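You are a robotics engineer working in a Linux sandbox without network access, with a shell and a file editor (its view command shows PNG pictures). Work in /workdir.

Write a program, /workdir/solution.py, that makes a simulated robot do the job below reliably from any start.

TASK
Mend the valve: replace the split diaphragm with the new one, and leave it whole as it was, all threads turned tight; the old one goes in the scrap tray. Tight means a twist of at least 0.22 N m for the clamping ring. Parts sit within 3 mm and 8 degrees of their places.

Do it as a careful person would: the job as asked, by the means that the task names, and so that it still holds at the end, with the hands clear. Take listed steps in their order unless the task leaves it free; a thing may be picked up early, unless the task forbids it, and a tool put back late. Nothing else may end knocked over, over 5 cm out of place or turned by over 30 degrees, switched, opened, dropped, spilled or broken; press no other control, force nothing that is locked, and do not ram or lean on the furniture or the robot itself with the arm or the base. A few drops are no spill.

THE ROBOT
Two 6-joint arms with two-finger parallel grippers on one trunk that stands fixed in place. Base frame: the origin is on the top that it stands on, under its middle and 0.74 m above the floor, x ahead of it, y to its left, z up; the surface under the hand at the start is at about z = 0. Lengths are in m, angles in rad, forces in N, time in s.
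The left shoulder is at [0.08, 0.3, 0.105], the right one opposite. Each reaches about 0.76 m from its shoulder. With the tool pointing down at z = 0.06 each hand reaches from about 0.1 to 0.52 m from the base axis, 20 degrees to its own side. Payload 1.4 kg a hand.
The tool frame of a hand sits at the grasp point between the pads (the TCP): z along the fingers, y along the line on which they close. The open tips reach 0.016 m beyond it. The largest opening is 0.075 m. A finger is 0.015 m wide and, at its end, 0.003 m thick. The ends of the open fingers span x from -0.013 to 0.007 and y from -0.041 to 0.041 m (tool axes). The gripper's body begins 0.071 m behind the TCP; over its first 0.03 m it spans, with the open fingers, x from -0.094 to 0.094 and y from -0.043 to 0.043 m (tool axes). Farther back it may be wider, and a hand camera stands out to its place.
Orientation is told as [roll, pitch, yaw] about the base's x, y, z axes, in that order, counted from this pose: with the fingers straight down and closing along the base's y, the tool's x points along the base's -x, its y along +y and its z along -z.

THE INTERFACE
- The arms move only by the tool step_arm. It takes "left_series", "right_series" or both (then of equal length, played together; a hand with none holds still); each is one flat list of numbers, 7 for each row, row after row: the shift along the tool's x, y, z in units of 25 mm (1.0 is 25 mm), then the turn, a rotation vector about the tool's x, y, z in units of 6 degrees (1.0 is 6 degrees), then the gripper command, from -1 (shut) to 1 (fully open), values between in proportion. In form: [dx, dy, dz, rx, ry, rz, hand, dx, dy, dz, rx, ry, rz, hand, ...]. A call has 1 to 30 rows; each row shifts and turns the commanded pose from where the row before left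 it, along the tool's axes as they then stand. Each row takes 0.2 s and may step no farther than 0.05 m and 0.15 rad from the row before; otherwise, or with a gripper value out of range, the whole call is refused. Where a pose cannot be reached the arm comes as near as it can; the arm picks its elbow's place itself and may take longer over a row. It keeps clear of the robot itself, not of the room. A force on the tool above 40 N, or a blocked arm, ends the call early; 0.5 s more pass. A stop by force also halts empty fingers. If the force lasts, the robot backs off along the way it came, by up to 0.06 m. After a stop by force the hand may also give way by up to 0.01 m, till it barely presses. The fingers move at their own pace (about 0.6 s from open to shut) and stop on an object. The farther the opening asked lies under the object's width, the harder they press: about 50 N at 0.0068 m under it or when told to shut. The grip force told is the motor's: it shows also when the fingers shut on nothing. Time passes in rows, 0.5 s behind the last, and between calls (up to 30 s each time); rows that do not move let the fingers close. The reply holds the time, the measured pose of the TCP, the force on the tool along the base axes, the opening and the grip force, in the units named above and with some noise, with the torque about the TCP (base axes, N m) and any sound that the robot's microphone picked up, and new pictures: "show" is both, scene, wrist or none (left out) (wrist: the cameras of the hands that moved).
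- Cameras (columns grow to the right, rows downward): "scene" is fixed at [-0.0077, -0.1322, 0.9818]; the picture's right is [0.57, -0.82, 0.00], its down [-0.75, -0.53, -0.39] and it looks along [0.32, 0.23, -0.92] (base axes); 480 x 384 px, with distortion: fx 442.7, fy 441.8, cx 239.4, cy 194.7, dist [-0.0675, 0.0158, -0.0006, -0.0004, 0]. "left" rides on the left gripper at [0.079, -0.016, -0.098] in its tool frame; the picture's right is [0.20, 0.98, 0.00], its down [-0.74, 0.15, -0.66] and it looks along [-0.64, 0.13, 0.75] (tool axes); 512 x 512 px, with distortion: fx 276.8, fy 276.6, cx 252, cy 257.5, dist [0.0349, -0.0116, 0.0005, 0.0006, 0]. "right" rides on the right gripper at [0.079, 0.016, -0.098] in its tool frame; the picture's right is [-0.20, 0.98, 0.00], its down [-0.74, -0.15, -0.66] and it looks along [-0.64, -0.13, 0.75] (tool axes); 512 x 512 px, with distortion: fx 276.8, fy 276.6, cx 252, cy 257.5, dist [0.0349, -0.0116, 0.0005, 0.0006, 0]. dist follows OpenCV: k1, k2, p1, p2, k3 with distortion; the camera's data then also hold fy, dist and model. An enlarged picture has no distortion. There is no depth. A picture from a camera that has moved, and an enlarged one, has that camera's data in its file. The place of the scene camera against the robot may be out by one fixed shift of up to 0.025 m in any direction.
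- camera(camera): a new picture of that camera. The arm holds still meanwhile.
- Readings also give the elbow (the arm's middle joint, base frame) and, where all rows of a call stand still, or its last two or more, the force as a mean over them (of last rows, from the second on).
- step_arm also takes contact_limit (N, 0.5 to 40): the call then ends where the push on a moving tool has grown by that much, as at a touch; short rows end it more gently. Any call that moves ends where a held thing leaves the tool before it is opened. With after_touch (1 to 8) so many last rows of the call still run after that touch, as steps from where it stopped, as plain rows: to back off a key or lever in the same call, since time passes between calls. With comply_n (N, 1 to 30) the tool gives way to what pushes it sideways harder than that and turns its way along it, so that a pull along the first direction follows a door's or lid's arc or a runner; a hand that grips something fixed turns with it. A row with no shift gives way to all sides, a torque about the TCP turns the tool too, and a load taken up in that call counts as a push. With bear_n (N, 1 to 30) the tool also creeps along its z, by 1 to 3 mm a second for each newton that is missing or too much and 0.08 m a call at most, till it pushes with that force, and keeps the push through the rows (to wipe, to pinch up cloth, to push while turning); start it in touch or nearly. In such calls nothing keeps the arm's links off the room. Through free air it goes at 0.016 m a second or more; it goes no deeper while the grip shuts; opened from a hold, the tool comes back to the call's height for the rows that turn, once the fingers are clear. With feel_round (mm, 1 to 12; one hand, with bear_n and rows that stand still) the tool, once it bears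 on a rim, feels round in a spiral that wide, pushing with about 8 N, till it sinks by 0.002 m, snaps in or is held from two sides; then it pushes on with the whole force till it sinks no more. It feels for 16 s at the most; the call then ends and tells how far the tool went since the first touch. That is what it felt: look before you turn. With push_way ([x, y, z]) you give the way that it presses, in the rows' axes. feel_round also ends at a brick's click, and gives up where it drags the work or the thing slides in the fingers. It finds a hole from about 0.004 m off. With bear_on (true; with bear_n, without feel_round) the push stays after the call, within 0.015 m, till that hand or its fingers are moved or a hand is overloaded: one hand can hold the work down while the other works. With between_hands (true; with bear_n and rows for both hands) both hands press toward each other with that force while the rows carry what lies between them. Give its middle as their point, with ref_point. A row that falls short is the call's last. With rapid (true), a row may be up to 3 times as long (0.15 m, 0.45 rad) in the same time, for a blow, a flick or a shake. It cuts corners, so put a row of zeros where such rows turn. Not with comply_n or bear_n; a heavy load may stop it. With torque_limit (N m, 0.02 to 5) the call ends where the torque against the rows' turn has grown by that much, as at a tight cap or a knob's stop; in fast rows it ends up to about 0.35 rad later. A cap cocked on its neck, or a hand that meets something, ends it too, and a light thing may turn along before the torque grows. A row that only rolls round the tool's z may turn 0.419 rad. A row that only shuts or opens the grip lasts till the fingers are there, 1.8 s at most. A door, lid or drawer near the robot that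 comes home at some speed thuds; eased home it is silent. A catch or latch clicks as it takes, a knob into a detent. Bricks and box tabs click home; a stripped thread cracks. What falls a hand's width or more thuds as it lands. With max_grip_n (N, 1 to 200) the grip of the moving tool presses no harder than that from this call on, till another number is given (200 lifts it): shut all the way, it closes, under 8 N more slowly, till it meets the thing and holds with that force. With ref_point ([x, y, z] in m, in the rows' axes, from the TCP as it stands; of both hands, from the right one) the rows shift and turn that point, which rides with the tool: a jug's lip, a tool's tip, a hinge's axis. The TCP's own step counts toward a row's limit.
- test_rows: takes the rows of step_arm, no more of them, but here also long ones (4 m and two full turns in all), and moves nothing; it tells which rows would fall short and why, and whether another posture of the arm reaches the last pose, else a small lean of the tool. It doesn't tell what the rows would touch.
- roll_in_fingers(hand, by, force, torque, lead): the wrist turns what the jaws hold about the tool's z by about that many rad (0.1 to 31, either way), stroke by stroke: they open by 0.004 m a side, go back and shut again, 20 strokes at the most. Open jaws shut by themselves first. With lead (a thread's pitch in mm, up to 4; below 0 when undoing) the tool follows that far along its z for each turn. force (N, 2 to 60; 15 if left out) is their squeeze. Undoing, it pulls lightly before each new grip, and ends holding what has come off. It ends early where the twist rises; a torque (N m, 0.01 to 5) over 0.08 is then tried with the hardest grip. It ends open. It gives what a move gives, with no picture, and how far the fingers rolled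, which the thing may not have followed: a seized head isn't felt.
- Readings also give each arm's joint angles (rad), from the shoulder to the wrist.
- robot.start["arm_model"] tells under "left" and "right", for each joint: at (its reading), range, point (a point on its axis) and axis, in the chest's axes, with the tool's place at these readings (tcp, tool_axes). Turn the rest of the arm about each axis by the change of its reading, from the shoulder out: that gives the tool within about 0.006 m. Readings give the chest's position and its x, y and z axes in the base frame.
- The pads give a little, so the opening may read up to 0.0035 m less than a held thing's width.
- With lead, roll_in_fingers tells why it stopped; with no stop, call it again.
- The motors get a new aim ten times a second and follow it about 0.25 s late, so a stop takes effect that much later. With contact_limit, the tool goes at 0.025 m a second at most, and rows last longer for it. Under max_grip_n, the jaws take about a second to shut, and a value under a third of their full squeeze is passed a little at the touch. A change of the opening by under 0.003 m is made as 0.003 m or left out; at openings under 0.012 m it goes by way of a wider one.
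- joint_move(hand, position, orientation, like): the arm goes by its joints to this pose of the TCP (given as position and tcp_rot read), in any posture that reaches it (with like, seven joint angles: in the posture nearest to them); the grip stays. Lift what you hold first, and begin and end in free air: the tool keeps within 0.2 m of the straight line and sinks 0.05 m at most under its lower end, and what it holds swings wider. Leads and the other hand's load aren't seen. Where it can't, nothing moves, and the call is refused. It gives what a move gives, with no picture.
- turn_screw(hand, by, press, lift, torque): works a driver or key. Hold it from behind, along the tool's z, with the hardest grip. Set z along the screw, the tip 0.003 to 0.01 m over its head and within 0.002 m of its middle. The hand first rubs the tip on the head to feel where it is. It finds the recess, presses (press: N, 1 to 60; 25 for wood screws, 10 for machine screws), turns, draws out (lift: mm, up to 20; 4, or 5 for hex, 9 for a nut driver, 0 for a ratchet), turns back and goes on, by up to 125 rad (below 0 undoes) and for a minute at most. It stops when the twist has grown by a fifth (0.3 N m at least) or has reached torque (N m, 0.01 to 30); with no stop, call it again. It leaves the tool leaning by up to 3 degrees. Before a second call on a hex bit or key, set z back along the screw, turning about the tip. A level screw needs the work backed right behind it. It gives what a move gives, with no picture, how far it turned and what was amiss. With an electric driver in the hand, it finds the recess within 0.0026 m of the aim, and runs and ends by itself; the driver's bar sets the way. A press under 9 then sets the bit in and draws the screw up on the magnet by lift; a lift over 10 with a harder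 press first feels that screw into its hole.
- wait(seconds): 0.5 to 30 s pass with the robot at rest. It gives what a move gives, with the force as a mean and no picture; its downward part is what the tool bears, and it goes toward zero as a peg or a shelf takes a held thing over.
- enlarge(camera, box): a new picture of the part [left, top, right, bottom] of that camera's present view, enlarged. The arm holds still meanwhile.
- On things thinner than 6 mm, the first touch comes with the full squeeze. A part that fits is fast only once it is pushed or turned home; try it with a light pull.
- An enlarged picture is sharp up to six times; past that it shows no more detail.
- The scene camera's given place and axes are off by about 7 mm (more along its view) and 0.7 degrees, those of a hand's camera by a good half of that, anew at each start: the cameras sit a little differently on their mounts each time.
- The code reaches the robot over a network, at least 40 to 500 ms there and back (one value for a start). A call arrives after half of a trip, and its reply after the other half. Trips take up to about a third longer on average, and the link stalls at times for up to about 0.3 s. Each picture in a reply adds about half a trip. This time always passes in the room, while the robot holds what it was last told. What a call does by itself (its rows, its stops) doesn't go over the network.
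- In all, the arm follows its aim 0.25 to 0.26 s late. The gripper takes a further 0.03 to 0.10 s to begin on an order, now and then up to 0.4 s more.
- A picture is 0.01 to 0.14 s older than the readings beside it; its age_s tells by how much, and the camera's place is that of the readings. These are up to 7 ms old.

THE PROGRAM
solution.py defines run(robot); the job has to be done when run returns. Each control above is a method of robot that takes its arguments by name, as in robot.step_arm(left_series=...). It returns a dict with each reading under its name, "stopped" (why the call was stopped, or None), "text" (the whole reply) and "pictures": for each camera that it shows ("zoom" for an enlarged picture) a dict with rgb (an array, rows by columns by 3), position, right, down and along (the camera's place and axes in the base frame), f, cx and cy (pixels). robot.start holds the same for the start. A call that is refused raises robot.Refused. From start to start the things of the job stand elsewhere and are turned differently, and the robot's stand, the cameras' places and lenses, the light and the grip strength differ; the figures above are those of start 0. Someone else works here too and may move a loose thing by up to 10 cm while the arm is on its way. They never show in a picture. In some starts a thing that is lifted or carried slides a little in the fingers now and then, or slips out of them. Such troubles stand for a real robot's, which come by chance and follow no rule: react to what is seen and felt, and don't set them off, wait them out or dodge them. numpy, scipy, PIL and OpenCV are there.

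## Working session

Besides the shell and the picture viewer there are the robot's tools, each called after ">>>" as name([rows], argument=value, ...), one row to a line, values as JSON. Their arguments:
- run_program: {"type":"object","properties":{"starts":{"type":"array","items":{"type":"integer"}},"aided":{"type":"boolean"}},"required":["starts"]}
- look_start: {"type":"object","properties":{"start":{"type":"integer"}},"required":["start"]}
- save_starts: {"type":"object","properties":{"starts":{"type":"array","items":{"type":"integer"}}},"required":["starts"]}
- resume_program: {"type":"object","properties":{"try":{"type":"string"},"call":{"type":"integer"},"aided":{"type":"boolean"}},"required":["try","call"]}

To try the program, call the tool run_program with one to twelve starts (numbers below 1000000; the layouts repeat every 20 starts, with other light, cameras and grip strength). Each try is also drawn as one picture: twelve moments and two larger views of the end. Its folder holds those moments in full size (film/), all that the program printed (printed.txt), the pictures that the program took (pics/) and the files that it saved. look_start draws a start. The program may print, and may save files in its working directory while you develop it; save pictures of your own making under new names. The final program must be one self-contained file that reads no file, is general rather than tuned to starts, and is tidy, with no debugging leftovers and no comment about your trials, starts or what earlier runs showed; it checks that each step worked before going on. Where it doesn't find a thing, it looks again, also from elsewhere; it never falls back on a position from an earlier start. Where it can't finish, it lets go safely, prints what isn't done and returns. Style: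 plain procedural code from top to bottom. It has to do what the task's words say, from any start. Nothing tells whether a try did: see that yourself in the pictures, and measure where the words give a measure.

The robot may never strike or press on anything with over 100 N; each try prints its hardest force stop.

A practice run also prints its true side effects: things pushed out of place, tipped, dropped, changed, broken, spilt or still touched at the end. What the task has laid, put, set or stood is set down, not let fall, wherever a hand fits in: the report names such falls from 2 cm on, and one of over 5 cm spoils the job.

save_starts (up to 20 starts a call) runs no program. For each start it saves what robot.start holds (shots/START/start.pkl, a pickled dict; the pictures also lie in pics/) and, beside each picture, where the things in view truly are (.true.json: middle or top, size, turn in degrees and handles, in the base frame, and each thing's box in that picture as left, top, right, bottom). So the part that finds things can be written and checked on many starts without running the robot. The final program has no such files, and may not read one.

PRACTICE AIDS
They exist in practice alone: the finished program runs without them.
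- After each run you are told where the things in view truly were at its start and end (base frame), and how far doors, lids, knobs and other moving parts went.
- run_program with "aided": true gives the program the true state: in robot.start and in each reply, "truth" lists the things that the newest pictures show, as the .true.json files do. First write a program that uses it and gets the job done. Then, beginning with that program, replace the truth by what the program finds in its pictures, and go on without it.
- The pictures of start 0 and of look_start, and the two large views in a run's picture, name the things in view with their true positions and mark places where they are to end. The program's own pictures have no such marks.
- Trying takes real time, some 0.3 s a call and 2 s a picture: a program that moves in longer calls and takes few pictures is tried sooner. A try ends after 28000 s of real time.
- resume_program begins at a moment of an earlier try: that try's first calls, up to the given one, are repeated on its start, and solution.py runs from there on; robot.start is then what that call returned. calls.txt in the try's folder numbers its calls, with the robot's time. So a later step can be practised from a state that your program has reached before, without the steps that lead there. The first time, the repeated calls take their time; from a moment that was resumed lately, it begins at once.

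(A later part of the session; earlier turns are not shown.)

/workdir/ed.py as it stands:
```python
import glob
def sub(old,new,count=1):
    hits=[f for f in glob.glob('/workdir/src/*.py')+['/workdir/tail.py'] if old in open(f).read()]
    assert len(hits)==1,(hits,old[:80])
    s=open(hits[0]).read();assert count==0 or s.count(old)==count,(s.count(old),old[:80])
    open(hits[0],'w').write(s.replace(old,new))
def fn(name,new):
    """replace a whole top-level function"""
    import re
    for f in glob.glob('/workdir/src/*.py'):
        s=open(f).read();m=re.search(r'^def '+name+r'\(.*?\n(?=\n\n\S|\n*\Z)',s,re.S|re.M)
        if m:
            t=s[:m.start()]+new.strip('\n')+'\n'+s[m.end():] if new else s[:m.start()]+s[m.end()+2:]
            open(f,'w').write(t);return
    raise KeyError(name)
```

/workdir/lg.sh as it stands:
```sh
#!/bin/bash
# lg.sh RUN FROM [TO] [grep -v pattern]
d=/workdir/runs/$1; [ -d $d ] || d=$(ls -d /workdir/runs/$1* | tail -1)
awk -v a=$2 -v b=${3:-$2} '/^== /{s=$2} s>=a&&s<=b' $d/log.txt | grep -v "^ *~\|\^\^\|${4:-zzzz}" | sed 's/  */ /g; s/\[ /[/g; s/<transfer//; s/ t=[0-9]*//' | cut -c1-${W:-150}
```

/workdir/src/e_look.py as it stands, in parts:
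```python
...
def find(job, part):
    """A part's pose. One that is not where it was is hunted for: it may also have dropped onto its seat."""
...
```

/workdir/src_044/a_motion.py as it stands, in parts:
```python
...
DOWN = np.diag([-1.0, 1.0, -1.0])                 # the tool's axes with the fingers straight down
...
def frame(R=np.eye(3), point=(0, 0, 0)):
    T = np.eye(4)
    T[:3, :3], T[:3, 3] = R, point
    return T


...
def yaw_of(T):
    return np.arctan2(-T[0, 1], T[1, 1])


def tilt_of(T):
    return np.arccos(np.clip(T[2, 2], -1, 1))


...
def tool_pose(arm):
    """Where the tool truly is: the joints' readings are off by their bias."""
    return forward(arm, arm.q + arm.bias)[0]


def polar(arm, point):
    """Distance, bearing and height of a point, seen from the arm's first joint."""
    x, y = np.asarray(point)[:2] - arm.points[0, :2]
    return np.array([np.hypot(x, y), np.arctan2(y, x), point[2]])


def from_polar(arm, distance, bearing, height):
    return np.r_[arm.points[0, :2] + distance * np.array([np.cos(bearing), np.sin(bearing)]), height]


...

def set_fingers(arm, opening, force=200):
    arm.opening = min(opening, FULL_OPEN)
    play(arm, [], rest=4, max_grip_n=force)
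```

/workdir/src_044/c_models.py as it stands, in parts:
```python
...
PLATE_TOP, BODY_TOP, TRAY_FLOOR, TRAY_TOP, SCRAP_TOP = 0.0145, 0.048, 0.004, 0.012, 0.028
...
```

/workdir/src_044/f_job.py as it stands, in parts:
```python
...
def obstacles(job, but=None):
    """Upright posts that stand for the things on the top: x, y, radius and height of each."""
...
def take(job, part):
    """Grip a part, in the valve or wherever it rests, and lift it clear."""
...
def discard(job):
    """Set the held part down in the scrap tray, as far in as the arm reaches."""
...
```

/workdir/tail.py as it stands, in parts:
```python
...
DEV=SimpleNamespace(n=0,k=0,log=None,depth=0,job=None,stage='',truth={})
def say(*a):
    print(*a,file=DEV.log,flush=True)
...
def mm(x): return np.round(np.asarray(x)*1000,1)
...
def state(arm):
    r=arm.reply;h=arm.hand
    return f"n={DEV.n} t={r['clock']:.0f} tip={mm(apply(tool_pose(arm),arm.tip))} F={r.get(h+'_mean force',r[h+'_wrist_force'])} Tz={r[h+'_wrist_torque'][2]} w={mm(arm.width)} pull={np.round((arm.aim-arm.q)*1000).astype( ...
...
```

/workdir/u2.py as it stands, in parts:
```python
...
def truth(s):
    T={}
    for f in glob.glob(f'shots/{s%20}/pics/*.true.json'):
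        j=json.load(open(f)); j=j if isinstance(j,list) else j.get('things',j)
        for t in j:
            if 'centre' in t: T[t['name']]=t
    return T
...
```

```bash
cd /workdir && W=200 ./lg.sh 046_start149 11 11 "settle" | tail -22; for r in 046_start156 045_start136 046_start155 046_start157; do echo $r; W=120 ./lg.sh $r 15 15 "move\|settle\|fit\|relax" | awk '{print $1,$2,$3}' | tr '\n' ';' | sed 's/set_fingers //g; s/<[a-z_]*//g' | cut -c1-1500; echo; done
```

```text
 descend take<scrap_old [] 0.4 n=248 tip=[240.9 2.1 63. ] F=[0.16, -0.48, 0.54] Tz=-0.05 w=28.0 pull=[0 11 2 -2 -5 10]
 set_fingers take<scrap_old [0] n=249 tip=[241.6 2.9 63. ] F=[0.18, 0.02, 1.74] Tz=0.01 w=9.6 pull=[1 13 -1 -1 -9 10]
 move lift<take err=[-0.6 0.2 -2.9] n=250 tip=[241.4 2.6 65.7] F=[-0.1, 0.05, -1.15] Tz=-0.04 w=9.6 pull=[0 -23 -25 17 -5 6]
 fit 69 n=251 measure_held<take share=0.73 at=[242.6 1.2 64.8] tilt=0.087 off=[1.2 -1.3 11.1 60.7 50.3 1.1]
 move travel<discard err=[0.4 -1.4 3.6] n=252 tip=[240.9 -207.6 85. ] F=[0.16, 0.58, 0.04] Tz=0.03 w=9.6 pull=[11 20 -15 15 -5 -6]
 fit 70 n=254 measure_held<discard share=0.95 at=[240.3 -206.4 85.1] tilt=0.306 off=[-0.7 1.1 12.1 -68.9 -35.8 2.8]
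 move travel<set_down err=[-3.2 10.1 -6.1] n=255 tip=[238.5 -225. 42.9] F=[0.3, -0.24, 0.68] Tz=0.03 w=9.6 pull=[10 1 -43 -8 8 -5]
 move set_down<discard err=[1.1 -5.3 8.7] n=256 tip=[242.8 -240.4 36.7] F=[0.28, -1.35, 0.66] Tz=0.04 w=9.6 pull=[8 27 -28 11 -5 -7]
 move descend<set_down err=[1.3 -4.1 4.6] n=257 tip=[243. -239.2 36. ] F=[0.09, 0.28, 0.07] Tz=-0.04 w=9.6 pull=[7 37 -31 41 7 -5]
 move descend<set_down err=[1.2 -4. 7.8] n=258 tip=[242.9 -239.1 34.2] F=[-0.17, 1.13, 0.51] Tz=0.03 w=9.6 pull=[7 31 -16 17 8 -5]
 move descend<set_down err=[1.1 -4.2 9.6] n=259 tip=[242.8 -239.3 31. ] F=[0.31, -0.14, 0.66] Tz=-0.05 w=9.6 pull=[6 26 1 -5 8 8]
 move descend<set_down err=[0.8 -3.9 9. ] n=260 tip=[242.6 -239. 25.4] F=[0.6, -0.28, 0.62] Tz=0.02 w=9.6 pull=[6 23 -6 -1 12 -4]
 move descend<set_down err=[1.1 -4. 9.2] n=261 tip=[242.8 -239.1 20.6] F=[0.4, -0.48, 0.71] Tz=-0.04 w=9.6 pull=[6 21 -7 0 10 9]
 move descend<set_down err=[0.9 -4.8 9.4] n=262 tip=[242.7 -239.9 15.8] F=[0.25, -0.33, 0.36] Tz=-0.05 w=9.6 pull=[6 21 10 -13 9 5]
 move descend<set_down err=[3.7 -6.6 13.1] n=263 tip=[245.4 -241.7 14.5] F=[0.14, -0.43, 5.82] Tz=0.0 w=9.6 pull=[0 20 19 -14 -9 -6]
 descend set_down<discard [] 4.2 n=263 tip=[245.4 -241.7 14.5] F=[0.14, -0.43, 5.82] Tz=0.0 w=9.6 pull=[0 20 19 -14 -9 -6]
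 relax let_go<set_down [] n=264 tip=[245.1 -242.6 15.2] F=[-0.82, 2.14, 0.4] Tz=-0.02 w=9.6 pull=[2 11 -23 14 -1 0]
 set_fingers let_go<set_down [0.025599999999999998] n=265 tip=[241.5 -233.9 32.7] F=[-0.54, 1.57, -0.5] Tz=-0.01 w=25.6 pull=[2 11 -23 14 0 1]
 move let_go<set_down err=[-0.2 1.3 -8. ] n=266 tip=[241.4 -232.6 48.3] F=[-1.09, 3.32, -0.89] Tz=0.01 w=25.6 pull=[2 20 -35 28 -1 1]
 move travel<check_on err=[0.3 -0.5 3.3] n=267 tip=[241.6 -233.1 64.7] F=[-1.09, 3.66, -1.19] Tz=0.01 w=74.6 pull=[3 18 -11 10 -1 2]
 move travel<check_on err=[1.2 -0.8 -2.7] n=268 tip=[231.5 -200.1 93.7] F=[-0.86, 2.38, -0.78] Tz=-0.03 w=74.6 pull=[4 14 -19 21 1 6]
 fit 71 n=269 measure_part<check_on share=0.88 at=[246.7 -245.2 9. ] tilt=0.008 off=[3.5 -8. 0.7 -7.8 -0.2 0. ]
046_start156
== 15 turn;descend approach_ring [];twist 0.033 roll=-0.459;grip_ring [0,;twist 0.040 roll=0.766;twist 0.060 roll=0.250;twist 0.020 roll=-0.256;twist -0.010 roll=-0.765;twist 0.050 roll=-1.299;release_ring [0.063];grip_ring [0,;twist 0.040 roll=0.757;twist 0.070 roll=0.244;twist 0.060 roll=-0.264;twist 0.050 roll=-0.773;twist 0.080 roll=-1.300;release_ring [0.063];grip_ring [0,;twist 0.050 roll=0.758;twist 0.040 roll=0.243;twist 0.010 roll=-0.263;twist 0.060 roll=-0.778;twist 0.090 roll=-1.304;release_ring [0.063];grip_ring [0,;twist 0.050 roll=0.757;twist 0.040 roll=0.242;twist 0.040 roll=-0.266;twist 0.050 roll=-0.771;twist 0.060 roll=-1.306;release_ring [0.063];grip_ring [0,;twist 0.030 roll=0.758;twist 0.040 roll=0.243;twist 0.040 roll=-0.263;twist 0.070 roll=-0.780;twist 0.010 roll=-1.304;release_ring [0.063];grip_ring [0,;twist 0.010 roll=0.756;twist 0.060 roll=0.244;twist 0.040 roll=-0.264;twist 0.050 roll=-0.777;twist 0.030 roll=-1.301;release_ring [0.063];grip_ring [0,;twist 0.030 roll=0.760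;twist 0.090 roll=0.247;twist 0.060 roll=-0.263;twist 0.010 roll=-0.774;twist 0.050 roll=-1.296;release_ring [0.063];grip_ring [0,;twist 0.200 roll=0.779;twist 0.225 roll=0.779;release_ring [0.063];grip_ring [0,;bear tighten_ring [];twist 0.185 roll=1.280;bear tighten_ring [];twist 0.222 roll=1.270;bear tighten_ring [];twist 0.258 roll=1.255;bear tighten_ring [];twist 0.240 roll=1.243;bear tighten_ring [];twist 0.175 roll=1.219;bear tighten_ring [];twist 0.205 roll=1.196;bear tigh

045_start136
== 15 turn;descend approach_ring [];twist 0.010 roll=-0.458;grip_ring [0,;twist 0.020 roll=0.764;twist 0.090 roll=0.246;twist 0.040 roll=0.246;twist 0.100 roll=-0.260;twist 0.070 roll=-0.260;twist 0.050 roll=-0.773;twist 0.030 roll=-1.299;release_ring [0.063];grip_ring [0,;twist 0.040 roll=0.757;twist 0.100 roll=0.242;twist 0.065 roll=0.242;twist 0.050 roll=-0.263;twist 0.040 roll=-0.777;twist 0.030 roll=-1.305;release_ring [0.063];grip_ring [0,;twist 0.030 roll=0.760;twist 0.070 roll=0.249;twist 0.040 roll=-0.259;twist 0.060 roll=-0.766;twist 0.040 roll=-1.307;release_ring [0.063];grip_ring [0,;twist 0.030 roll=0.766;twist 0.070 roll=0.247;twist 0.070 roll=-0.255;twist 0.050 roll=-0.773;twist 0.030 roll=-1.292;release_ring [0.063];grip_ring [0,;twist 0.080 roll=0.763;twist 0.080 roll=0.254;twist 0.030 roll=-0.261;twist 0.020 roll=-0.775;twist 0.050 roll=-1.299;release_ring [0.063];grip_ring [0,;twist 0.010 roll=0.763;twist 0.060 roll=0.246;twist 0.030 roll=-0.261;twist 0.050 roll=-0.771;twist 0.060 roll=-1.298;release_ring [0.063];grip_ring [0,;twist 0.030 roll=0.761;twist 0.050 roll=0.251;twist 0.030 roll=-0.257;twist 0.080 roll=-0.765;twist 0.310 roll=-1.278;twist 0.295 roll=-1.278;release_ring [0.063];grip_ring [0,;bear tighten_ring [];twist 0.160 roll=1.283;bear tighten_ring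 [];twist 0.172 roll=1.279;bear tighten_ring [];twist 0.190 roll=1.274;bear tighten_ring [];twist 0.258 roll=1.268;bear tighten_ring [];twist 0.250 roll=1.260;bear tighten_ring [];twist 0.250 roll=1.2

046_start155
== 15 turn;descend approach_ring [];twist 0.020 roll=-0.441;grip_ring [0,;twist 0.030 roll=0.742;twist 0.040 roll=0.248;twist 0.030 roll=-0.244;twist 0.000 roll=-0.744;twist 0.060 roll=-1.257;release_ring [0.063];grip_ring [0,;twist 0.060 roll=0.749;twist 0.040 roll=0.248;twist 0.080 roll=-0.243;twist 0.040 roll=-0.736;twist 0.050 roll=-1.259;release_ring [0.063];grip_ring [0,;twist 0.040 roll=0.744;twist 0.050 roll=0.248;twist 0.040 roll=-0.247;twist 0.110 roll=-0.742;twist 0.073 roll=-0.742;twist 0.050 roll=-1.261;release_ring [0.063];grip_ring [0,;twist 0.050 roll=0.753;twist 0.050 roll=0.247;twist 0.010 roll=-0.244;twist 0.050 roll=-0.740;twist 0.060 roll=-1.260;release_ring [0.063];grip_ring [0,;twist 0.020 roll=0.745;twist 0.010 roll=0.244;twist 0.070 roll=-0.245;twist 0.030 roll=-0.738;twist 0.060 roll=-1.262;release_ring [0.063];grip_ring [0,;twist 0.030 roll=0.754;twist 0.040 roll=0.247;twist 0.080 roll=-0.240;twist 0.030 roll=-0.737;twist 0.040 roll=-1.258;release_ring [0.063];grip_ring [0,;twist 0.020 roll=0.745;twist 0.080 roll=0.247;twist 0.030 roll=-0.245;twist 0.070 roll=-0.739;twist 0.370 roll=-1.230;twist 0.333 roll=-1.230;release_ring [0.063];grip_ring [0,;bear tighten_ring [];twist 0.268 roll=1.255;bear tighten_ring [];twist 0.282 roll=1.248;bear tighten_ring [];twist 0.250 roll=1.244;bear tighten_ring [];twist 0.253 roll=1.237;bear tighten_ring [];twist 0.325 roll=1.230;bear tighten_ring [];twist 0.330 roll=1.223;bear tighten_ring [];twist 0.365 roll=1.215

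046_start157
== 15 turn;descend approach_ring [];twist 0.022 roll=-0.437;grip_ring [0,;twist 0.020 roll=0.744;twist 0.040 roll=0.251;twist 0.050 roll=-0.241;twist 0.060 roll=-0.731;twist 0.090 roll=-1.249;release_ring [0.063];grip_ring [0,;twist 0.060 roll=0.744;twist 0.030 roll=0.246;twist 0.060 roll=-0.241;twist 0.060 roll=-0.732;twist 0.080 roll=-1.257;release_ring [0.063];grip_ring [0,;twist 0.030 roll=0.737;twist 0.090 roll=0.241;twist 0.100 roll=-0.251;twist 0.055 roll=-0.251;twist 0.030 roll=-0.744;twist 0.070 roll=-1.266;release_ring [0.063];grip_ring [0,;twist 0.050 roll=0.736;twist 0.050 roll=0.243;twist 0.040 roll=-0.248;twist 0.090 roll=-0.742;twist 0.040 roll=-1.261;release_ring [0.063];grip_ring [0,;twist 0.090 roll=0.738;twist 0.040 roll=0.239;twist 0.070 roll=-0.246;twist 0.080 roll=-0.743;twist 0.050 roll=-1.255;release_ring [0.063];grip_ring [0,;twist 0.060 roll=0.743;twist 0.010 roll=0.244;twist 0.040 roll=-0.248;twist 0.060 roll=-0.740;twist 0.060 roll=-1.255;release_ring [0.063];grip_ring [0,;twist 0.040 roll=0.727;twist 0.050 roll=0.239;twist 0.070 roll=-0.254;twist 0.030 roll=-0.742;twist 0.250 roll=-1.244;twist 0.235 roll=-1.244;release_ring [0.063];grip_ring [0,;bear tighten_ring [];twist 0.197 roll=1.234;bear tighten_ring [];twist 0.238 roll=1.228;bear tighten_ring [];twist 0.360 roll=1.219;release_ring [0.063];PRINT 489 The;
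```

```bash
cd /workdir && cat exp.sh; cat > /tmp/x.py <<'EOF'
def exp(job):
    global play
    take(job, job.old)
    _play=play
    def play(arm,*a,**k):
        _play(arm,*a,**k)
        arm.robot.camera(camera='scene')
        t=[v for n,v in DEV.truth.items() if 'scrap' in n]
        say('   SCRAP',[{k:v for k,v in x.items() if k in('middle_m','middle','top','centre')} or str(x)[:150] for x in t],state(arm),'lean',round(tilt_of(tool_pose(arm)@frame(DOWN)),2))
    discard(job)
    find(job, job.old)
    say('scrap believed',mm(job.scrap[:3,3]),yaw_of(job.scrap))
EOF
./exp.sh 046_start149 11 /tmp/x.py
```

```text
#!/bin/bash
# exp.sh RUN STEP file : run an experiment function exp(job) from a checkpoint
cd /workdir
d=$(ls -d runs/$1* | tail -1); grep "^== $2 " $d/log.txt
(cat src/*.py tail.py $3; echo "list_steps=lambda job:[('exp',exp)]"; echo "FIRST,LAST,RESUME,KEEP=0,0,'/workdir/$d/c$2.pkl',1") > solution.py
python -m py_compile solution.py
== 11 put the split diaphragm in the scrap tray call 235 real 424
```

>>> resume_program(try="046_start149", call=235, aided=true)

```text
start 149: the program ran to its end; ended at 556 s after 52 calls; force stops 0; side effects: none; picture: runs/047_start149/film.png
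truly, at the start (base frame, m): returned valve body middle [0.235, 0.01, 0.024], turned -48.0 degrees; new diaphragm middle [0.307, 0.174, 0.019], turned -63.0 degrees; solenoid coil middle [0.238, 0.013, 0.077], turned -48.0 degrees; clamping ring middle [0.235, 0.01, 0.049], turned -48.0 degrees; coil cap middle [0.235, 0.01, 0.104], turned -48.0 degrees; scrap tray top [0.256, -0.246, 0.004], turned -71.0 degrees; valve repair tray middle [0.299, 0.258, 0.006], turned -87.0 degrees; scrap tray middle [0.256, -0.246, 0.014], turned -71.0 degrees; solenoid valve leaflet middle [0.537, 0.123, 0.133], turned -88.0 degrees
truly, at the end (base frame, m): returned valve body middle [0.235, 0.01, 0.024], turned -48.0 degrees; new diaphragm middle [0.307, 0.174, 0.019], turned -63.0 degrees; core tube middle [0.369, 0.347, 0.034], turned 17.0 degrees; solenoid coil middle [0.367, 0.239, 0.024], turned -104.0 degrees; clamping ring middle [0.298, 0.302, 0.015], turned 47.0 degrees; coil cap middle [0.247, 0.233, 0.012], turned -11.0 degrees; split diaphragm middle [0.235, -0.234, 0.018], turned -63.0 degrees; scrap tray top [0.26, -0.261, 0.004], turned -70.0 degrees; scrap tray middle [0.26, -0.261, 0.014], turned -70.0 degrees; solenoid valve leaflet middle [0.537, 0.123, 0.133], turned -88.0 degrees
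calls 287 real 44
```

```bash
cd /workdir && grep -n "SCRAP\|move \|scrap bel\|set_fingers\|relax" runs/047_start149/log.txt | tail -34 | cut -c1-260
```

```text
18:    move lift<take err=[ 0.   0.7 -0.6] n=251 t=521 tip=[241.3   2.4  67.7] F=[0.25, 0.07, -1.15] Tz=-0.02 w=9.6 pull=[  6 -24 -20  12  -4  -1]
20:   SCRAP [{'centre': [0.256, -0.246, 0.014]}] n=254 t=525 tip=[ 241.3 -207.2   89.7] F=[-0.17, 1.06, -0.25] Tz=0.03 w=9.6 pull=[13 14  8  8  0 -3] lean 0.42
21:    move travel<discard err=[ 1.5 -2.3  8.7] n=254 t=525 tip=[ 241.3 -207.2   89.7] F=[-0.17, 1.06, -0.25] Tz=0.03 w=9.6 pull=[13 14  8  8  0 -3]
23:   SCRAP [{'centre': [0.258, -0.256, 0.014]}] n=258 t=529 tip=[ 231.1 -224.4   48.3] F=[0.04, 0.43, 0.28] Tz=-0.04 w=9.6 pull=[ 11  11 -41 -11   4   4] lean 0.47
24:    move travel<set_down err=[-3.1 10.7 -0.7] n=258 t=529 tip=[ 231.1 -224.4   48.3] F=[0.04, 0.43, 0.28] Tz=-0.04 w=9.6 pull=[ 11  11 -41 -11   4   4]
25:   SCRAP [{'centre': [0.258, -0.256, 0.014]}] n=260 t=531 tip=[ 235.3 -240.9   43.7] F=[0.03, 0.25, 0.51] Tz=0.01 w=9.6 pull=[  8  26   3 -17  -7  -6] lean 0.53
26:    move set_down<discard err=[ 1.1 -5.7 15.6] n=260 t=531 tip=[ 235.3 -240.9   43.7] F=[0.03, 0.25, 0.51] Tz=0.01 w=9.6 pull=[  8  26   3 -17  -7  -6]
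27:   SCRAP [{'centre': [0.258, -0.256, 0.014]}] n=262 t=533 tip=[ 233.6 -233.4   34.3] F=[-0.57, 1.98, -0.34] Tz=0.0 w=9.6 pull=[  8  25 -19  19   5  -6] lean 0.49
28:    move descend<set_down err=[-0.6  1.7 -4. ] n=262 t=533 tip=[ 233.6 -233.4   34.3] F=[-0.57, 1.98, -0.34] Tz=0.0 w=9.6 pull=[  8  25 -19  19   5  -6]
29:   SCRAP [{'centre': [0.258, -0.256, 0.014]}] n=264 t=535 tip=[ 234.1 -236.3   35.3] F=[0.26, 0.03, 0.55] Tz=0.01 w=9.6 pull=[  8  24  -7 -10   4  -7] lean 0.51
30:    move descend<set_down err=[-0.1 -1.2  2.1] n=264 t=535 tip=[ 234.1 -236.3   35.3] F=[0.26, 0.03, 0.55] Tz=0.01 w=9.6 pull=[  8  24  -7 -10   4  -7]
31:   SCRAP [{'centre': [0.258, -0.256, 0.014]}] n=266 t=537 tip=[ 234.5 -238.3   31.3] F=[0.24, -0.71, 0.67] Tz=-0.02 w=9.6 pull=[ 7 20 -3 -5  5 -8] lean 0.51
32:    move descend<set_down err=[ 0.4 -3.2  3.1] n=266 t=537 tip=[ 234.5 -238.3   31.3] F=[0.24, -0.71, 0.67] Tz=-0.02 w=9.6 pull=[ 7 20 -3 -5  5 -8]
33:   SCRAP [{'centre': [0.258, -0.256, 0.014]}] n=268 t=538 tip=[ 235.9 -235.9   24.3] F=[-0.06, 0.54, 0.32] Tz=0.0 w=9.6 pull=[  0  23 -14  -3  -9  -6] lean 0.51
34:    move descend<set_down err=[ 1.7 -0.7  1. ] n=268 t=538 tip=[ 235.9 -235.9   24.3] F=[-0.06, 0.54, 0.32] Tz=0.0 w=9.6 pull=[  0  23 -14  -3  -9  -6]
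35:   SCRAP [{'centre': [0.258, -0.256, 0.014]}] n=270 t=540 tip=[ 236.  -237.2   19.9] F=[0.21, -0.58, 0.31] Tz=0.02 w=9.6 pull=[  1  27 -12   0 -12  -6] lean 0.51
36:    move descend<set_down err=[ 1.9 -2.1  1.6] n=270 t=540 tip=[ 236.  -237.2   19.9] F=[0.21, -0.58, 0.31] Tz=0.02 w=9.6 pull=[  1  27 -12   0 -12  -6]
37:   SCRAP [{'centre': [0.258, -0.256, 0.014]}] n=272 t=542 tip=[ 235.  -237.1   15.7] F=[-0.02, 0.1, 0.35] Tz=0.02 w=9.6 pull=[  0  27  -7  -6 -10  -5] lean 0.51
38:    move descend<set_down err=[ 0.8 -1.9  2.4] n=272 t=542 tip=[ 235.  -237.1   15.7] F=[-0.02, 0.1, 0.35] Tz=0.02 w=9.6 pull=[  0  27  -7  -6 -10  -5]
39:   SCRAP [{'centre': [0.258, -0.256, 0.014]}] n=274 t=544 tip=[ 235.3 -238.4   14.4] F=[-0.05, -0.21, 1.73] Tz=0.02 w=9.6 pull=[  0  26   6 -14  -8  -7] lean 0.52
40:    move descend<set_down err=[ 1.2 -3.3  6.1] n=274 t=544 tip=[ 235.3 -238.4   14.4] F=[-0.05, -0.21, 1.73] Tz=0.02 w=9.6 pull=[  0  26   6 -14  -8  -7]
41:   SCRAP [{'centre': [0.26, -0.261, 0.014]}] n=276 t=546 tip=[ 237.4 -243.3   14.3] F=[-0.18, -0.86, 7.06] Tz=-0.02 w=9.6 pull=[ 1 31  9  1 -8 -6] lean 0.54
42:    move descend<set_down err=[ 3.2 -8.2 11. ] n=276 t=546 tip=[ 237.4 -243.3   14.3] F=[-0.18, -0.86, 7.06] Tz=-0.02 w=9.6 pull=[ 1 31  9  1 -8 -6]
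44:   SCRAP [{'centre': [0.26, -0.261, 0.014]}] n=278 t=548 tip=[ 236.3 -244.8   15. ] F=[0.18, 0.12, 2.57] Tz=-0.02 w=9.6 pull=[ 2 11  0 -2  0  0] lean 0.54
45:   relax let_go<set_down []  n=278 t=548 tip=[ 236.3 -244.8   15. ] F=[0.18, 0.12, 2.57] Tz=-0.02 w=9.6 pull=[ 2 11  0 -2  0  0]
46:   SCRAP [{'centre': [0.26, -0.261, 0.014]}] n=280 t=550 tip=[ 234.  -235.8   32.7] F=[-0.49, 0.44, 0.23] Tz=-0.03 w=25.6 pull=[ 4 10  1 -2  0 -2] lean 0.54
47:   set_fingers let_go<set_down [0.025599999999999998]  n=280 t=550 tip=[ 234.  -235.8   32.7] F=[-0.49, 0.44, 0.23] Tz=-0.03 w=25.6 pull=[ 4 10  1 -2  0 -2]
48:   SCRAP [{'centre': [0.26, -0.261, 0.014]}] n=282 t=552 tip=[ 232.6 -231.8   42.6] F=[-0.56, 2.78, -0.88] Tz=-0.01 w=25.6 pull=[  3  17 -43  33  -2  -2] lean 0.52
49:    move let_go<set_down err=[ -1.4   4.  -13.4] n=282 t=552 tip=[ 232.6 -231.8   42.6] F=[-0.56, 2.78, -0.88] Tz=-0.01 w=25.6 pull=[  3  17 -43  33  -2  -2]
50:   SCRAP [{'centre': [0.26, -0.261, 0.014]}] n=284 t=554 tip=[ 232.6 -230.9   61.3] F=[-0.71, 3.04, -0.94] Tz=-0.03 w=74.6 pull=[  4  21 -34  25   0  -1] lean 0.52
51:    move travel<check_on err=[-0.1  0.9  0.2] n=284 t=554 tip=[ 232.6 -230.9   61.3] F=[-0.71, 3.04, -0.94] Tz=-0.03 w=74.6 pull=[  4  21 -34  25   0  -1]
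52:   SCRAP [{'centre': [0.26, -0.261, 0.014]}] n=286 t=556 tip=[ 222.3 -199.    95. ] F=[-0.89, 3.25, -1.32] Tz=0.0 w=74.6 pull=[  5  37 -67  40  -8  -1] lean 0.4
53:    move travel<check_on err=[ 0.1  2.1 -1. ] n=286 t=556 tip=[ 222.3 -199.    95. ] F=[-0.89, 3.25, -1.32] Tz=0.0 w=74.6 pull=[  5  37 -67  40  -8  -1]
55:scrap believed [ 255.  -252.5    0. ] 1.9000000000000001
```

```bash
cd /workdir && cat > /tmp/e.py <<'EOF'
from ed import *
fn('clear_height','''
def clear_height(job, start, end):
    """How high the tool's tip has to be on the way between two points. A stretched arm sways more."""
    arm, posts = job.arm, obstacles(job)
    places = np.linspace(polar(arm, start), polar(arm, end), 20)
    way = np.array([from_polar(arm, *place) for place in places])
    near = norm(way[:, None, :2] - posts[:, :2], axis=2).min(0) < 0.13
    spare = 0.04 if places[:, 0].max() > 0.5 else 0.025 if job.held is None else 0.015
    return max([0.085 if places[:, 0].min() < 0.18 else SCRAP_TOP, *posts[near, 3]]) + spare
''')
EOF
./py /tmp/e.py; python lint.py; ./exp.sh 046_start149 11 /tmp/x.py
```

```text
unused []
lines 1697 longest 120 over 125: 0
== 11 put the split diaphragm in the scrap tray call 235 real 424
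```

>>> resume_program(try="046_start149", call=235, aided=true)

```text
start 149: the program ran to its end; ended at 547 s after 42 calls; force stops 0; side effects: none; picture: runs/048_start149/film.png
truly, at the start (base frame, m): returned valve body middle [0.235, 0.01, 0.024], turned -48.0 degrees; new diaphragm middle [0.307, 0.174, 0.019], turned -63.0 degrees; solenoid coil middle [0.238, 0.013, 0.077], turned -48.0 degrees; clamping ring middle [0.235, 0.01, 0.049], turned -48.0 degrees; coil cap middle [0.235, 0.01, 0.104], turned -48.0 degrees; scrap tray top [0.256, -0.246, 0.004], turned -71.0 degrees; valve repair tray middle [0.299, 0.258, 0.006], turned -87.0 degrees; scrap tray middle [0.256, -0.246, 0.014], turned -71.0 degrees; solenoid valve leaflet middle [0.537, 0.123, 0.133], turned -88.0 degrees
truly, at the end (base frame, m): returned valve body middle [0.235, 0.01, 0.024], turned -48.0 degrees; new diaphragm middle [0.307, 0.174, 0.019], turned -63.0 degrees; core tube middle [0.369, 0.347, 0.034], turned 17.0 degrees; solenoid coil middle [0.367, 0.239, 0.024], turned -104.0 degrees; clamping ring middle [0.298, 0.302, 0.015], turned 47.0 degrees; coil cap middle [0.247, 0.233, 0.012], turned -11.0 degrees; split diaphragm middle [0.245, -0.234, 0.018], turned -62.0 degrees; scrap tray top [0.26, -0.255, 0.004], turned -71.0 degrees; scrap tray middle [0.26, -0.255, 0.014], turned -71.0 degrees; solenoid valve leaflet middle [0.537, 0.123, 0.133], turned -88.0 degrees
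calls 277 real 36
```

```bash
cd /workdir && grep -n "SCRAP\|scrap bel\|PRINT" runs/048_start149/log.txt | tail -34 | cut -c1-200
```

```text
20:   SCRAP [{'centre': [0.256, -0.246, 0.014]}] n=254 t=522 tip=[241.8   3.6  83.7] F=[-0.5, 1.53, -1.18] Tz=0.01 w=9.6 pull=[  8  20 -36  22   4   3] lean 0.09
22:   SCRAP [{'centre': [0.256, -0.246, 0.014]}] n=256 t=525 tip=[ 235.8 -199.8   94.5] F=[-0.82, 3.11, -1.71] Tz=-0.03 w=9.6 pull=[ 10  39 -55  12  -3  -8] lean 0.44
25:   SCRAP [{'centre': [0.256, -0.246, 0.014]}] n=260 t=530 tip=[ 243.5 -238.6   82.3] F=[-0.13, 1.1, 0.15] Tz=0.01 w=9.6 pull=[  10   94 -133   59   10   -7] lean 0.52
27:   SCRAP [{'centre': [0.256, -0.246, 0.014]}] n=262 t=533 tip=[ 240.6 -232.8   13.8] F=[-0.71, 2.18, 1.76] Tz=0.01 w=9.6 pull=[  6  35 -18 -11  10  -7] lean 0.46
29:   SCRAP [{'centre': [0.259, -0.253, 0.014]}] n=264 t=535 tip=[ 244.6 -241.    15.5] F=[1.16, -3.06, 1.66] Tz=-0.01 w=9.6 pull=[  7 -15   5 -22  12  -6] lean 0.51
31:   SCRAP [{'centre': [0.26, -0.255, 0.014]}] n=266 t=537 tip=[ 245.1 -243.9   15.2] F=[0.96, -2.18, 3.56] Tz=-0.01 w=9.6 pull=[  6  -4   7 -14   6   6] lean 0.52
34:   SCRAP [{'centre': [0.26, -0.255, 0.014]}] n=268 t=538 tip=[ 245.5 -244.4   15.4] F=[-0.34, 0.86, 0.12] Tz=0.0 w=9.6 pull=[  5   9 -28  17   4   3] lean 0.52
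36:   SCRAP [{'centre': [0.26, -0.255, 0.014]}] n=270 t=540 tip=[ 243.4 -238.3   38.2] F=[-0.62, 1.44, -0.49] Tz=0.01 w=25.6 pull=[  5   8 -10  10   5   3] lean 0.53
38:   SCRAP [{'centre': [0.26, -0.255, 0.014]}] n=272 t=542 tip=[ 242.4 -236.5   53.1] F=[-0.87, 3.45, -0.69] Tz=0.01 w=25.6 pull=[  5  39 -62  43   4   3] lean 0.53
40:   SCRAP [{'centre': [0.26, -0.255, 0.014]}] n=274 t=544 tip=[ 242.3 -234.9   76.4] F=[-1.02, 2.85, -0.95] Tz=0.03 w=74.6 pull=[  5  38 -46  32   5   6] lean 0.52
42:   SCRAP [{'centre': [0.26, -0.255, 0.014]}] n=276 t=546 tip=[ 231.8 -202.3   91. ] F=[-0.39, 0.96, -0.75] Tz=-0.01 w=74.6 pull=[  6  14 -22  26   3   7] lean 0.39
45:scrap believed [ 257.5 -260.     0. ] 1.9000000000000001
47:  PRINT 277 calls 277 real 36
```

```bash
cd /workdir && ls && cat build.sh && cat exp.sh && wc -l src/*.py && diff -r src src_044
```

```text
__pycache__
build.sh
bundle.py
core.py
core_job.py
core_vis.py
dev.py
draw.py
ed.py
exp.sh
hdr.py
idx.py
lg.sh
lib.py
lint.py
mont.py
old
pics
plan.py
py
runs
sheet.py
shots
show.py
snaps.py
solution.py
src
src_024
src_033
src_035
src_036
src_040
src_044
start0
t5.py
t6.py
tail.py
tune.py
u1.py
u2.py
u3.py
u4.py
v
vis.py
x1.py
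#!/bin/bash
# build.sh final | build.sh FIRST LAST [RESUME_RUN]
cd /workdir
if [ "$1" = final ]; then cat src/*.py > solution.py; else
R=None; if [ -n "$3" ]; then R="'/workdir/runs/$3/c$1.pkl'"; grep "^== $1 " runs/$3/log.txt; fi
(cat src/*.py tail.py; echo "FIRST,LAST,RESUME,KEEP=$1,$2,$R,${KEEP:-1}") > solution.py; fi
python -m py_compile solution.py
#!/bin/bash
# exp.sh RUN STEP file : run an experiment function exp(job) from a checkpoint
cd /workdir
d=$(ls -d runs/$1* | tail -1); grep "^== $2 " $d/log.txt
(cat src/*.py tail.py $3; echo "list_steps=lambda job:[('exp',exp)]"; echo "FIRST,LAST,RESUME,KEEP=0,0,'/workdir/$d/c$2.pkl',1") > solution.py
python -m py_compile solution.py
  315 src/a_motion.py
  245 src/b_vision.py
  110 src/c_models.py
   61 src/d_maps.py
  389 src/e_look.py
  577 src/f_job.py
 1697 total
diff -r src/e_look.py src_044/e_look.py
127,128c127
<     arm, spread = job.arm, [0.004] * 3 + [0.008] * 3
<     fingers = new_model([finger_model(arm.width).edges], [])
---
>     arm, fingers, spread = job.arm, finger_model(job.arm.width), [0.004] * 3 + [0.002] * 3
134,135c133,134
<         rough = locate(view, fingers, [shift(z=z) @ tool for z in np.arange(-5, 6) * 0.003], 0.015, spread)
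<         T, share, _ = fit(view, fingers, rough.pose, spread, 0.002)
---
>         guesses = [shift(z=z) @ tool for z in np.arange(-3, 4) * 0.003]
>         T, share, _ = locate(view, new_model([fingers.edges], []), guesses, 0.009, spread)
diff -r src/f_job.py src_044/f_job.py
31c31
<     """How high the tool's tip has to be on the way between two points. A stretched arm sways more."""
---
>     """How high the tool's tip has to be on the way between two points."""
33,34c33
<     places = np.linspace(polar(arm, start), polar(arm, end), 20)
<     way = np.array([from_polar(arm, *place) for place in places])
---
>     way = np.array([from_polar(arm, *place) for place in np.linspace(polar(arm, start), polar(arm, end), 20)])
36,37c35,36
<     spare = 0.04 if places[:, 0].max() > 0.5 else 0.025 if job.held is None else 0.015
<     return max([0.085 if places[:, 0].min() < 0.18 else SCRAP_TOP, *posts[near, 3]]) + spare
---
>     cramped = min(polar(arm, start)[0], polar(arm, end)[0]) < 0.18
>     return max(0.085 if cramped else SCRAP_TOP, *posts[near, 3], 0) + (0.025 if job.held is None else 0.015)
```

```bash
cd /workdir && cat src/a_motion.py
```

```text
"""Mend the solenoid valve: take it apart, swap the diaphragm and put it together again.

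The left hand does the work. Its camera measures the valve and each part by their outlines,
which also calibrates the arm. Lengths are in m, angles in rad; poses are 4 x 4 matrices.
"""
from collections import namedtuple
from contextlib import suppress
from itertools import product
from types import SimpleNamespace

import cv2
import numpy as np
from numpy.linalg import inv, norm
from scipy.optimize import least_squares
from scipy.spatial.transform import Rotation

UP = np.array([0.0, 0.0, 1.0])
DOWN = np.diag([-1.0, 1.0, -1.0])                 # the tool's axes with the fingers straight down
PAD = np.array([0.001, 0.0, 0.007])               # the middle of the pads, in the tool frame
FULL_OPEN = 0.075
JOINTS = [0, 1, 3, 4, 5, 6]                       # the readings that belong to real joints
STIFFNESS = np.array([80, 80, 80, 10, 10, 10])    # N m per rad
FRICTION = np.array([7, 16, 16, 10, 10, 10]) / 1000   # how far a joint trails its aim, until measured
LEAST_STEP = np.array([3, 4, 4, 0, 0, 0]) / 1000      # the big joints stick in smaller steps


class Mishap(Exception):
    """A step did not work, but may be tried again."""


class Trouble(Exception):
    """The job cannot go on."""


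# ---------------------------------------------------------------- frames

def turn(vector):
    return cv2.Rodrigues(np.array(vector, float))[0]


def frame(R=np.eye(3), point=(0, 0, 0)):
    T = np.eye(4)
    T[:3, :3], T[:3, 3] = R, point
    return T


def shift(x=0.0, y=0.0, z=0.0):
    return frame(point=(x, y, z))


def spin(angle):
    return frame(turn([0, 0, angle]))


def turn_about(point, vector):
    R = turn(vector)
    return frame(R, point - R @ point)


def apply(T, points):
    return np.asarray(points, float) @ T[:3, :3].T + T[:3, 3]


def rotation_vector(R):
    return Rotation.from_matrix(R).as_rotvec()


def nearest_rotation(axes):
    U, _, Vt = np.linalg.svd(np.transpose(axes))
    return U @ Vt


def difference(A, B):
    """Shift and turn, along the base axes, that take pose A to pose B."""
    return np.r_[B[:3, 3] - A[:3, 3], rotation_vector(B[:3, :3] @ A[:3, :3].T)]


def wrap(angle):
    return (angle + np.pi) % (2 * np.pi) - np.pi


def yaw_of(T):
    return np.arctan2(-T[0, 1], T[1, 1])


def tilt_of(T):
    return np.arccos(np.clip(T[2, 2], -1, 1))


def hand_pose(point, yaw, lean, roll=0.0):
    """Tool pose with the pads at the point and the fingers down; the lean tips them forward."""
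    return frame(turn(yaw * UP) @ turn([0, -lean, 0]) @ turn(roll * UP) @ DOWN, point) @ shift(*-PAD)


# ---------------------------------------------------------------- the arm's kinematics

def new_arm(robot, hand):
    model, chest = robot.start["arm_model"][hand], np.array(robot.start["chest position"])
    axes = np.array(model["axis"])[JOINTS]
    arm = SimpleNamespace(
        robot=robot, hand=hand, home=np.array(model["at"])[JOINTS], range=np.array(model["range"])[JOINTS],
        points=np.array(model["point"])[JOINTS] + chest, axes=axes / norm(axes, axis=1)[:, None],
        tool=frame(nearest_rotation(model["tool_axes"]), np.array(model["tcp"]) + chest),
        bias=np.zeros(6), lag=np.array([-FRICTION, FRICTION]), opening=FULL_OPEN, tip=PAD, heard="")
    take_readings(arm, robot.start)
    arm.aim = arm.q.copy()
    return arm


def forward(arm, q):
    """The tool's pose at these joint angles, and its Jacobian."""
    T, axes, points = np.eye(4), [], []
    for axis, point, angle in zip(arm.axes, arm.points, q - arm.home):
        axes.append(T[:3, :3] @ axis)
        points.append(apply(T, point))
        T = T @ turn_about(point, axis * angle)
    T = T @ arm.tool
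    return T, np.vstack([np.cross(axes, T[:3, 3] - points).T, np.transpose(axes)])


def inverse(arm, T, q):
    """Joint angles near q for the pose T, or None."""
    for _ in range(40):
        now, J = forward(arm, q)
        error = difference(now, T)
        if np.abs(error).max() < 1e-6:
            return q
        step = np.linalg.solve(J.T @ J + 1e-6 * np.eye(6), J.T @ error)
        q = q + step * min(1, 0.3 / np.abs(step).max())
    return None


def take_readings(arm, reply):
    hand = arm.hand
    R = Rotation.from_euler("xyz", reply[hand + "_tcp_rot"]).as_matrix() @ DOWN
    rough = np.array(reply[hand + "_joint angles"])[JOINTS]
    fine = inverse(arm, frame(R, reply[hand + "_position"]), rough)
    arm.q = rough if fine is None else fine
    arm.width = reply[hand + "_width"]
    arm.reply = reply


def tool_pose(arm):
    """Where the tool truly is: the joints' readings are off by their bias."""
    return forward(arm, arm.q + arm.bias)[0]


def polar(arm, point):
    """Distance, bearing and height of a point, seen from the arm's first joint."""
    x, y = np.asarray(point)[:2] - arm.points[0, :2]
    return np.array([np.hypot(x, y), np.arctan2(y, x), point[2]])


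def from_polar(arm, distance, bearing, height):
    return np.r_[arm.points[0, :2] + distance * np.array([np.cos(bearing), np.sin(bearing)]), height]


def bearing_of(arm, T):
    return polar(arm, T[:3, 3])[1]


def joints_for(arm, T, margin=0.0):
    """Joint readings at which the tool truly stands at T, or None where it is out of reach."""
    q = inverse(arm, T, np.r_[bearing_of(arm, T) * arm.axes[0, 2], arm.home[1:]])
    if q is None or (q - arm.bias < arm.range[:, 0] + margin).any() or (q - arm.bias > arm.range[:, 1] - margin).any():
        return None
    return q - arm.bias


def hand_points(width):
    """Points on the outside of the hand, in the tool frame: 8 on the fingertips, 8 on the pads, and then the rest."""
    sections = [(-0.012, 0.003, 0.016), (-0.018, 0.006, 0.0), (-0.025, 0.008, -0.014), (-0.038, 0.016, -0.032),
                (-0.052, 0.023, -0.051), (-0.07, 0.04, -0.075)]
    fingers = [[x, side * (width / 2 + y), z]
               for back, y, z in sections for x in np.linspace(back, 0.007, 4) for side in (1, -1)]
    body = [[x, y, -0.06] for x in np.linspace(-0.1, -0.03, 4) for y in np.linspace(-0.04, 0.04, 4)]
    camera = [[x, y, z] for x, z in [(0.066, -0.11), (0.094, -0.085), (0.116, -0.111), (0.088, -0.136)]
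              for y in (-0.04, -0.018, 0.004)]
    wrist = [[x, 0, z] for x in (-0.035, 0.035) for z in (-0.14, -0.18, -0.22)]
    return np.array(fingers + body + camera + wrist)


def within_reach(arm, *poses, margin=0.04):
    """Whether the arm reaches all the poses, with the hand clear of the trunk and of its own foot and shoulder."""
    for T in poses:
        points = apply(T, hand_points(0.06))
        girth = np.interp(points[:, 2], [0.06, 0.08, 0.165, 0.235], [0.095, 0.077, 0.077, 0])
        crowded = (norm(points[:, :2] - arm.points[0, :2], axis=1) < girth) | (norm(points[:, :2], axis=1) < 0.06)
        if crowded.any() or polar(arm, T[:3, 3])[0] < 0.115 or joints_for(arm, T, margin) is None:
            return False
    return True


# ---------------------------------------------------------------- moving

def play(arm, aims, rest=3, **options):
    """Send joint aims as rows, and then as many rows that stand still."""
    poses = [forward(arm, arm.aim)[0]]
    for q in aims:
        q = np.clip(q, arm.range[:, 0] + 0.003, arm.range[:, 1] - 0.003)
        step = difference(poses[-1], forward(arm, q)[0])
        count = 1 + int(max(norm(step[:3]) / 0.04, norm(step[3:]) / 0.14))
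        poses += [forward(arm, between)[0] for between in np.linspace(arm.aim, q, count + 1)[1:]]
        arm.aim = q
    poses += [poses[-1]] * rest
    steps = [inv(before) @ after for before, after in zip(poses, poses[1:])]
    rows = [np.r_[step[:3, 3] / 0.025, rotation_vector(step[:3, :3]) / np.radians(6), 2 * arm.opening / FULL_OPEN - 1]
            for step in steps]
    for first in range(0, len(rows), 30):
        series = {arm.hand + "_series": np.concatenate(rows[first:first + 30]).tolist()}
        try:
            take_readings(arm, arm.robot.step_arm(**series, **options))
            reason = arm.reply["stopped"] or ("out of reach" in arm.reply["text"] and "the arm fell short")
            arm.heard += str(arm.reply.get("heard", ""))
        except arm.robot.Refused as refusal:
            reason = str(refusal)
        if reason:
            aim_where_it_is(arm)
            raise Mishap(reason)


def aim_where_it_is(arm):
    """Give the arm an absolute aim, since a stop leaves its aim unknown."""
    T = forward(arm, arm.q)[0]
    arm.aim = arm.q.copy()
    take_readings(arm, arm.robot.joint_move(
        hand=arm.hand, position=T[:3, 3].tolist(), like=arm.reply[arm.hand + "_joint angles"],
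        orientation=Rotation.from_matrix(T[:3, :3] @ DOWN).as_euler("xyz").tolist()))


def goal_joints(arm, T):
    """Joint readings for T, in which the wrist makes up for steps too small for the big joints."""
    q = joints_for(arm, T)
    if q is None:
        raise Mishap("a pose is out of reach")
    q = np.where(np.abs(q - arm.q) < LEAST_STEP, arm.q, q)
    now, J = forward(arm, q + arm.bias)
    levers = J[:3, 3:5] + np.cross(J[3:, 3:5].T, now[:3, :3] @ arm.tip).T
    q[3:5] += np.linalg.solve(levers[:2], (apply(T, arm.tip) - apply(now, arm.tip))[:2])
    return q


def path_to(arm, T, speed):
    """Joint readings, row by row, on a way to T that is straight in distance, bearing and height."""
    goal = goal_joints(arm, T)
    start, end = (polar(arm, forward(arm, q + arm.bias)[0][:3, 3]) for q in (arm.q, goal))
    length = norm((end - start) * [1, max(start[0], end[0]), 1])
    count = 1 + int(max(length / speed, np.abs(goal - arm.q).max() / 0.9) / 0.2 * 1.5)
    path = [arm.q]
    for share in (1 - np.cos(np.pi * np.arange(1, count) / count)) / 2:
        q = arm.q + arm.bias + share * (goal - arm.q)
        straight = inverse(arm, frame(forward(arm, q)[0][:3, :3], from_polar(arm, *(start + share * (end - start)))), q)
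        path.append((q if straight is None else straight) - arm.bias)
    return np.array(path + [goal])


def lead(arm, path):
    """Aims that run ahead of a path by the lag that each joint's friction causes."""
    ways = np.sign(np.diff(path, axis=0)) * (np.ptp(path, axis=0) > 0.0006)
    idle = np.clip(arm.aim - arm.q, *(arm.lag.mean(0) + 0.7 * (arm.lag - arm.lag.mean(0))))
    return path[1:] + np.where(ways > 0, arm.lag[1], np.where(ways < 0, arm.lag[0], idle)), ways[-1]


def move(arm, T, speed=0.15, free=True, **options):
    """Go to T. In free air, the joints' lag at the end is noted for the next move."""
    aims, ways = lead(arm, path_to(arm, T, speed))
    play(arm, aims, **options)
    if free:
        lag = np.clip(arm.aim - arm.q, -0.05, 0.05)
        arm.lag += 0.7 * np.array([ways < 0, ways > 0]) * (lag - arm.lag)


def settle(arm, T, within=0.0005):
    """Bring the tip of the tool, or of what it holds, closely to where it is at T."""
    for _ in range(6):
        now = tool_pose(arm)
        off = apply(T, arm.tip) - apply(now, arm.tip)
        if norm(off[:2]) < within and abs(off[2]) < 0.002 and norm(difference(now, T)[3:]) < 0.02:
            break
        move(arm, T, speed=0.04)


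def descend(arm, T, beyond=0.0, step=0.006):
    """Lower the tool in short steps to T, or that far beyond, until something holds it up.

    Returns how far above T it came to rest.
    """
    goal = height = tool_pose(arm)[2, 3] - T[2, 3]
    while height > 0.002 - beyond and goal > -0.008 - beyond:
        goal -= np.clip(goal + beyond, 0.003, step)
        move(arm, shift(z=goal) @ T, speed=0.03, free=False)
        height = tool_pose(arm)[2, 3] - T[2, 3]
        if height - goal > 0.003 and arm.reply[arm.hand + "_mean force"][2] > 3.5:
            break
    return height


def bear(arm, force=0.0, twist=0.0):
    """Push straight down with that force and twist clockwise, however the joints give."""
    J, wrench = forward(arm, arm.q + arm.bias)[1], np.array([0, 0, -force, 0, 0, -twist])
    way = np.linalg.solve(J, np.sign(wrench) * [0, 0, 0.002, 0, 0, 0.03])
    aims, _ = lead(arm, np.array([arm.q, arm.q + way]))
    play(arm, np.linspace(arm.aim, aims[0] - way + J.T @ wrench / STIFFNESS, 4)[1:])


def relax(arm):
    """Stop pushing on whatever the tool touches."""
    play(arm, np.linspace(arm.aim, arm.q + arm.lag.mean(0), 3)[1:], rest=2)


def set_fingers(arm, opening, force=200):
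    arm.opening = min(opening, FULL_OPEN)
    play(arm, [], rest=4, max_grip_n=force)
```

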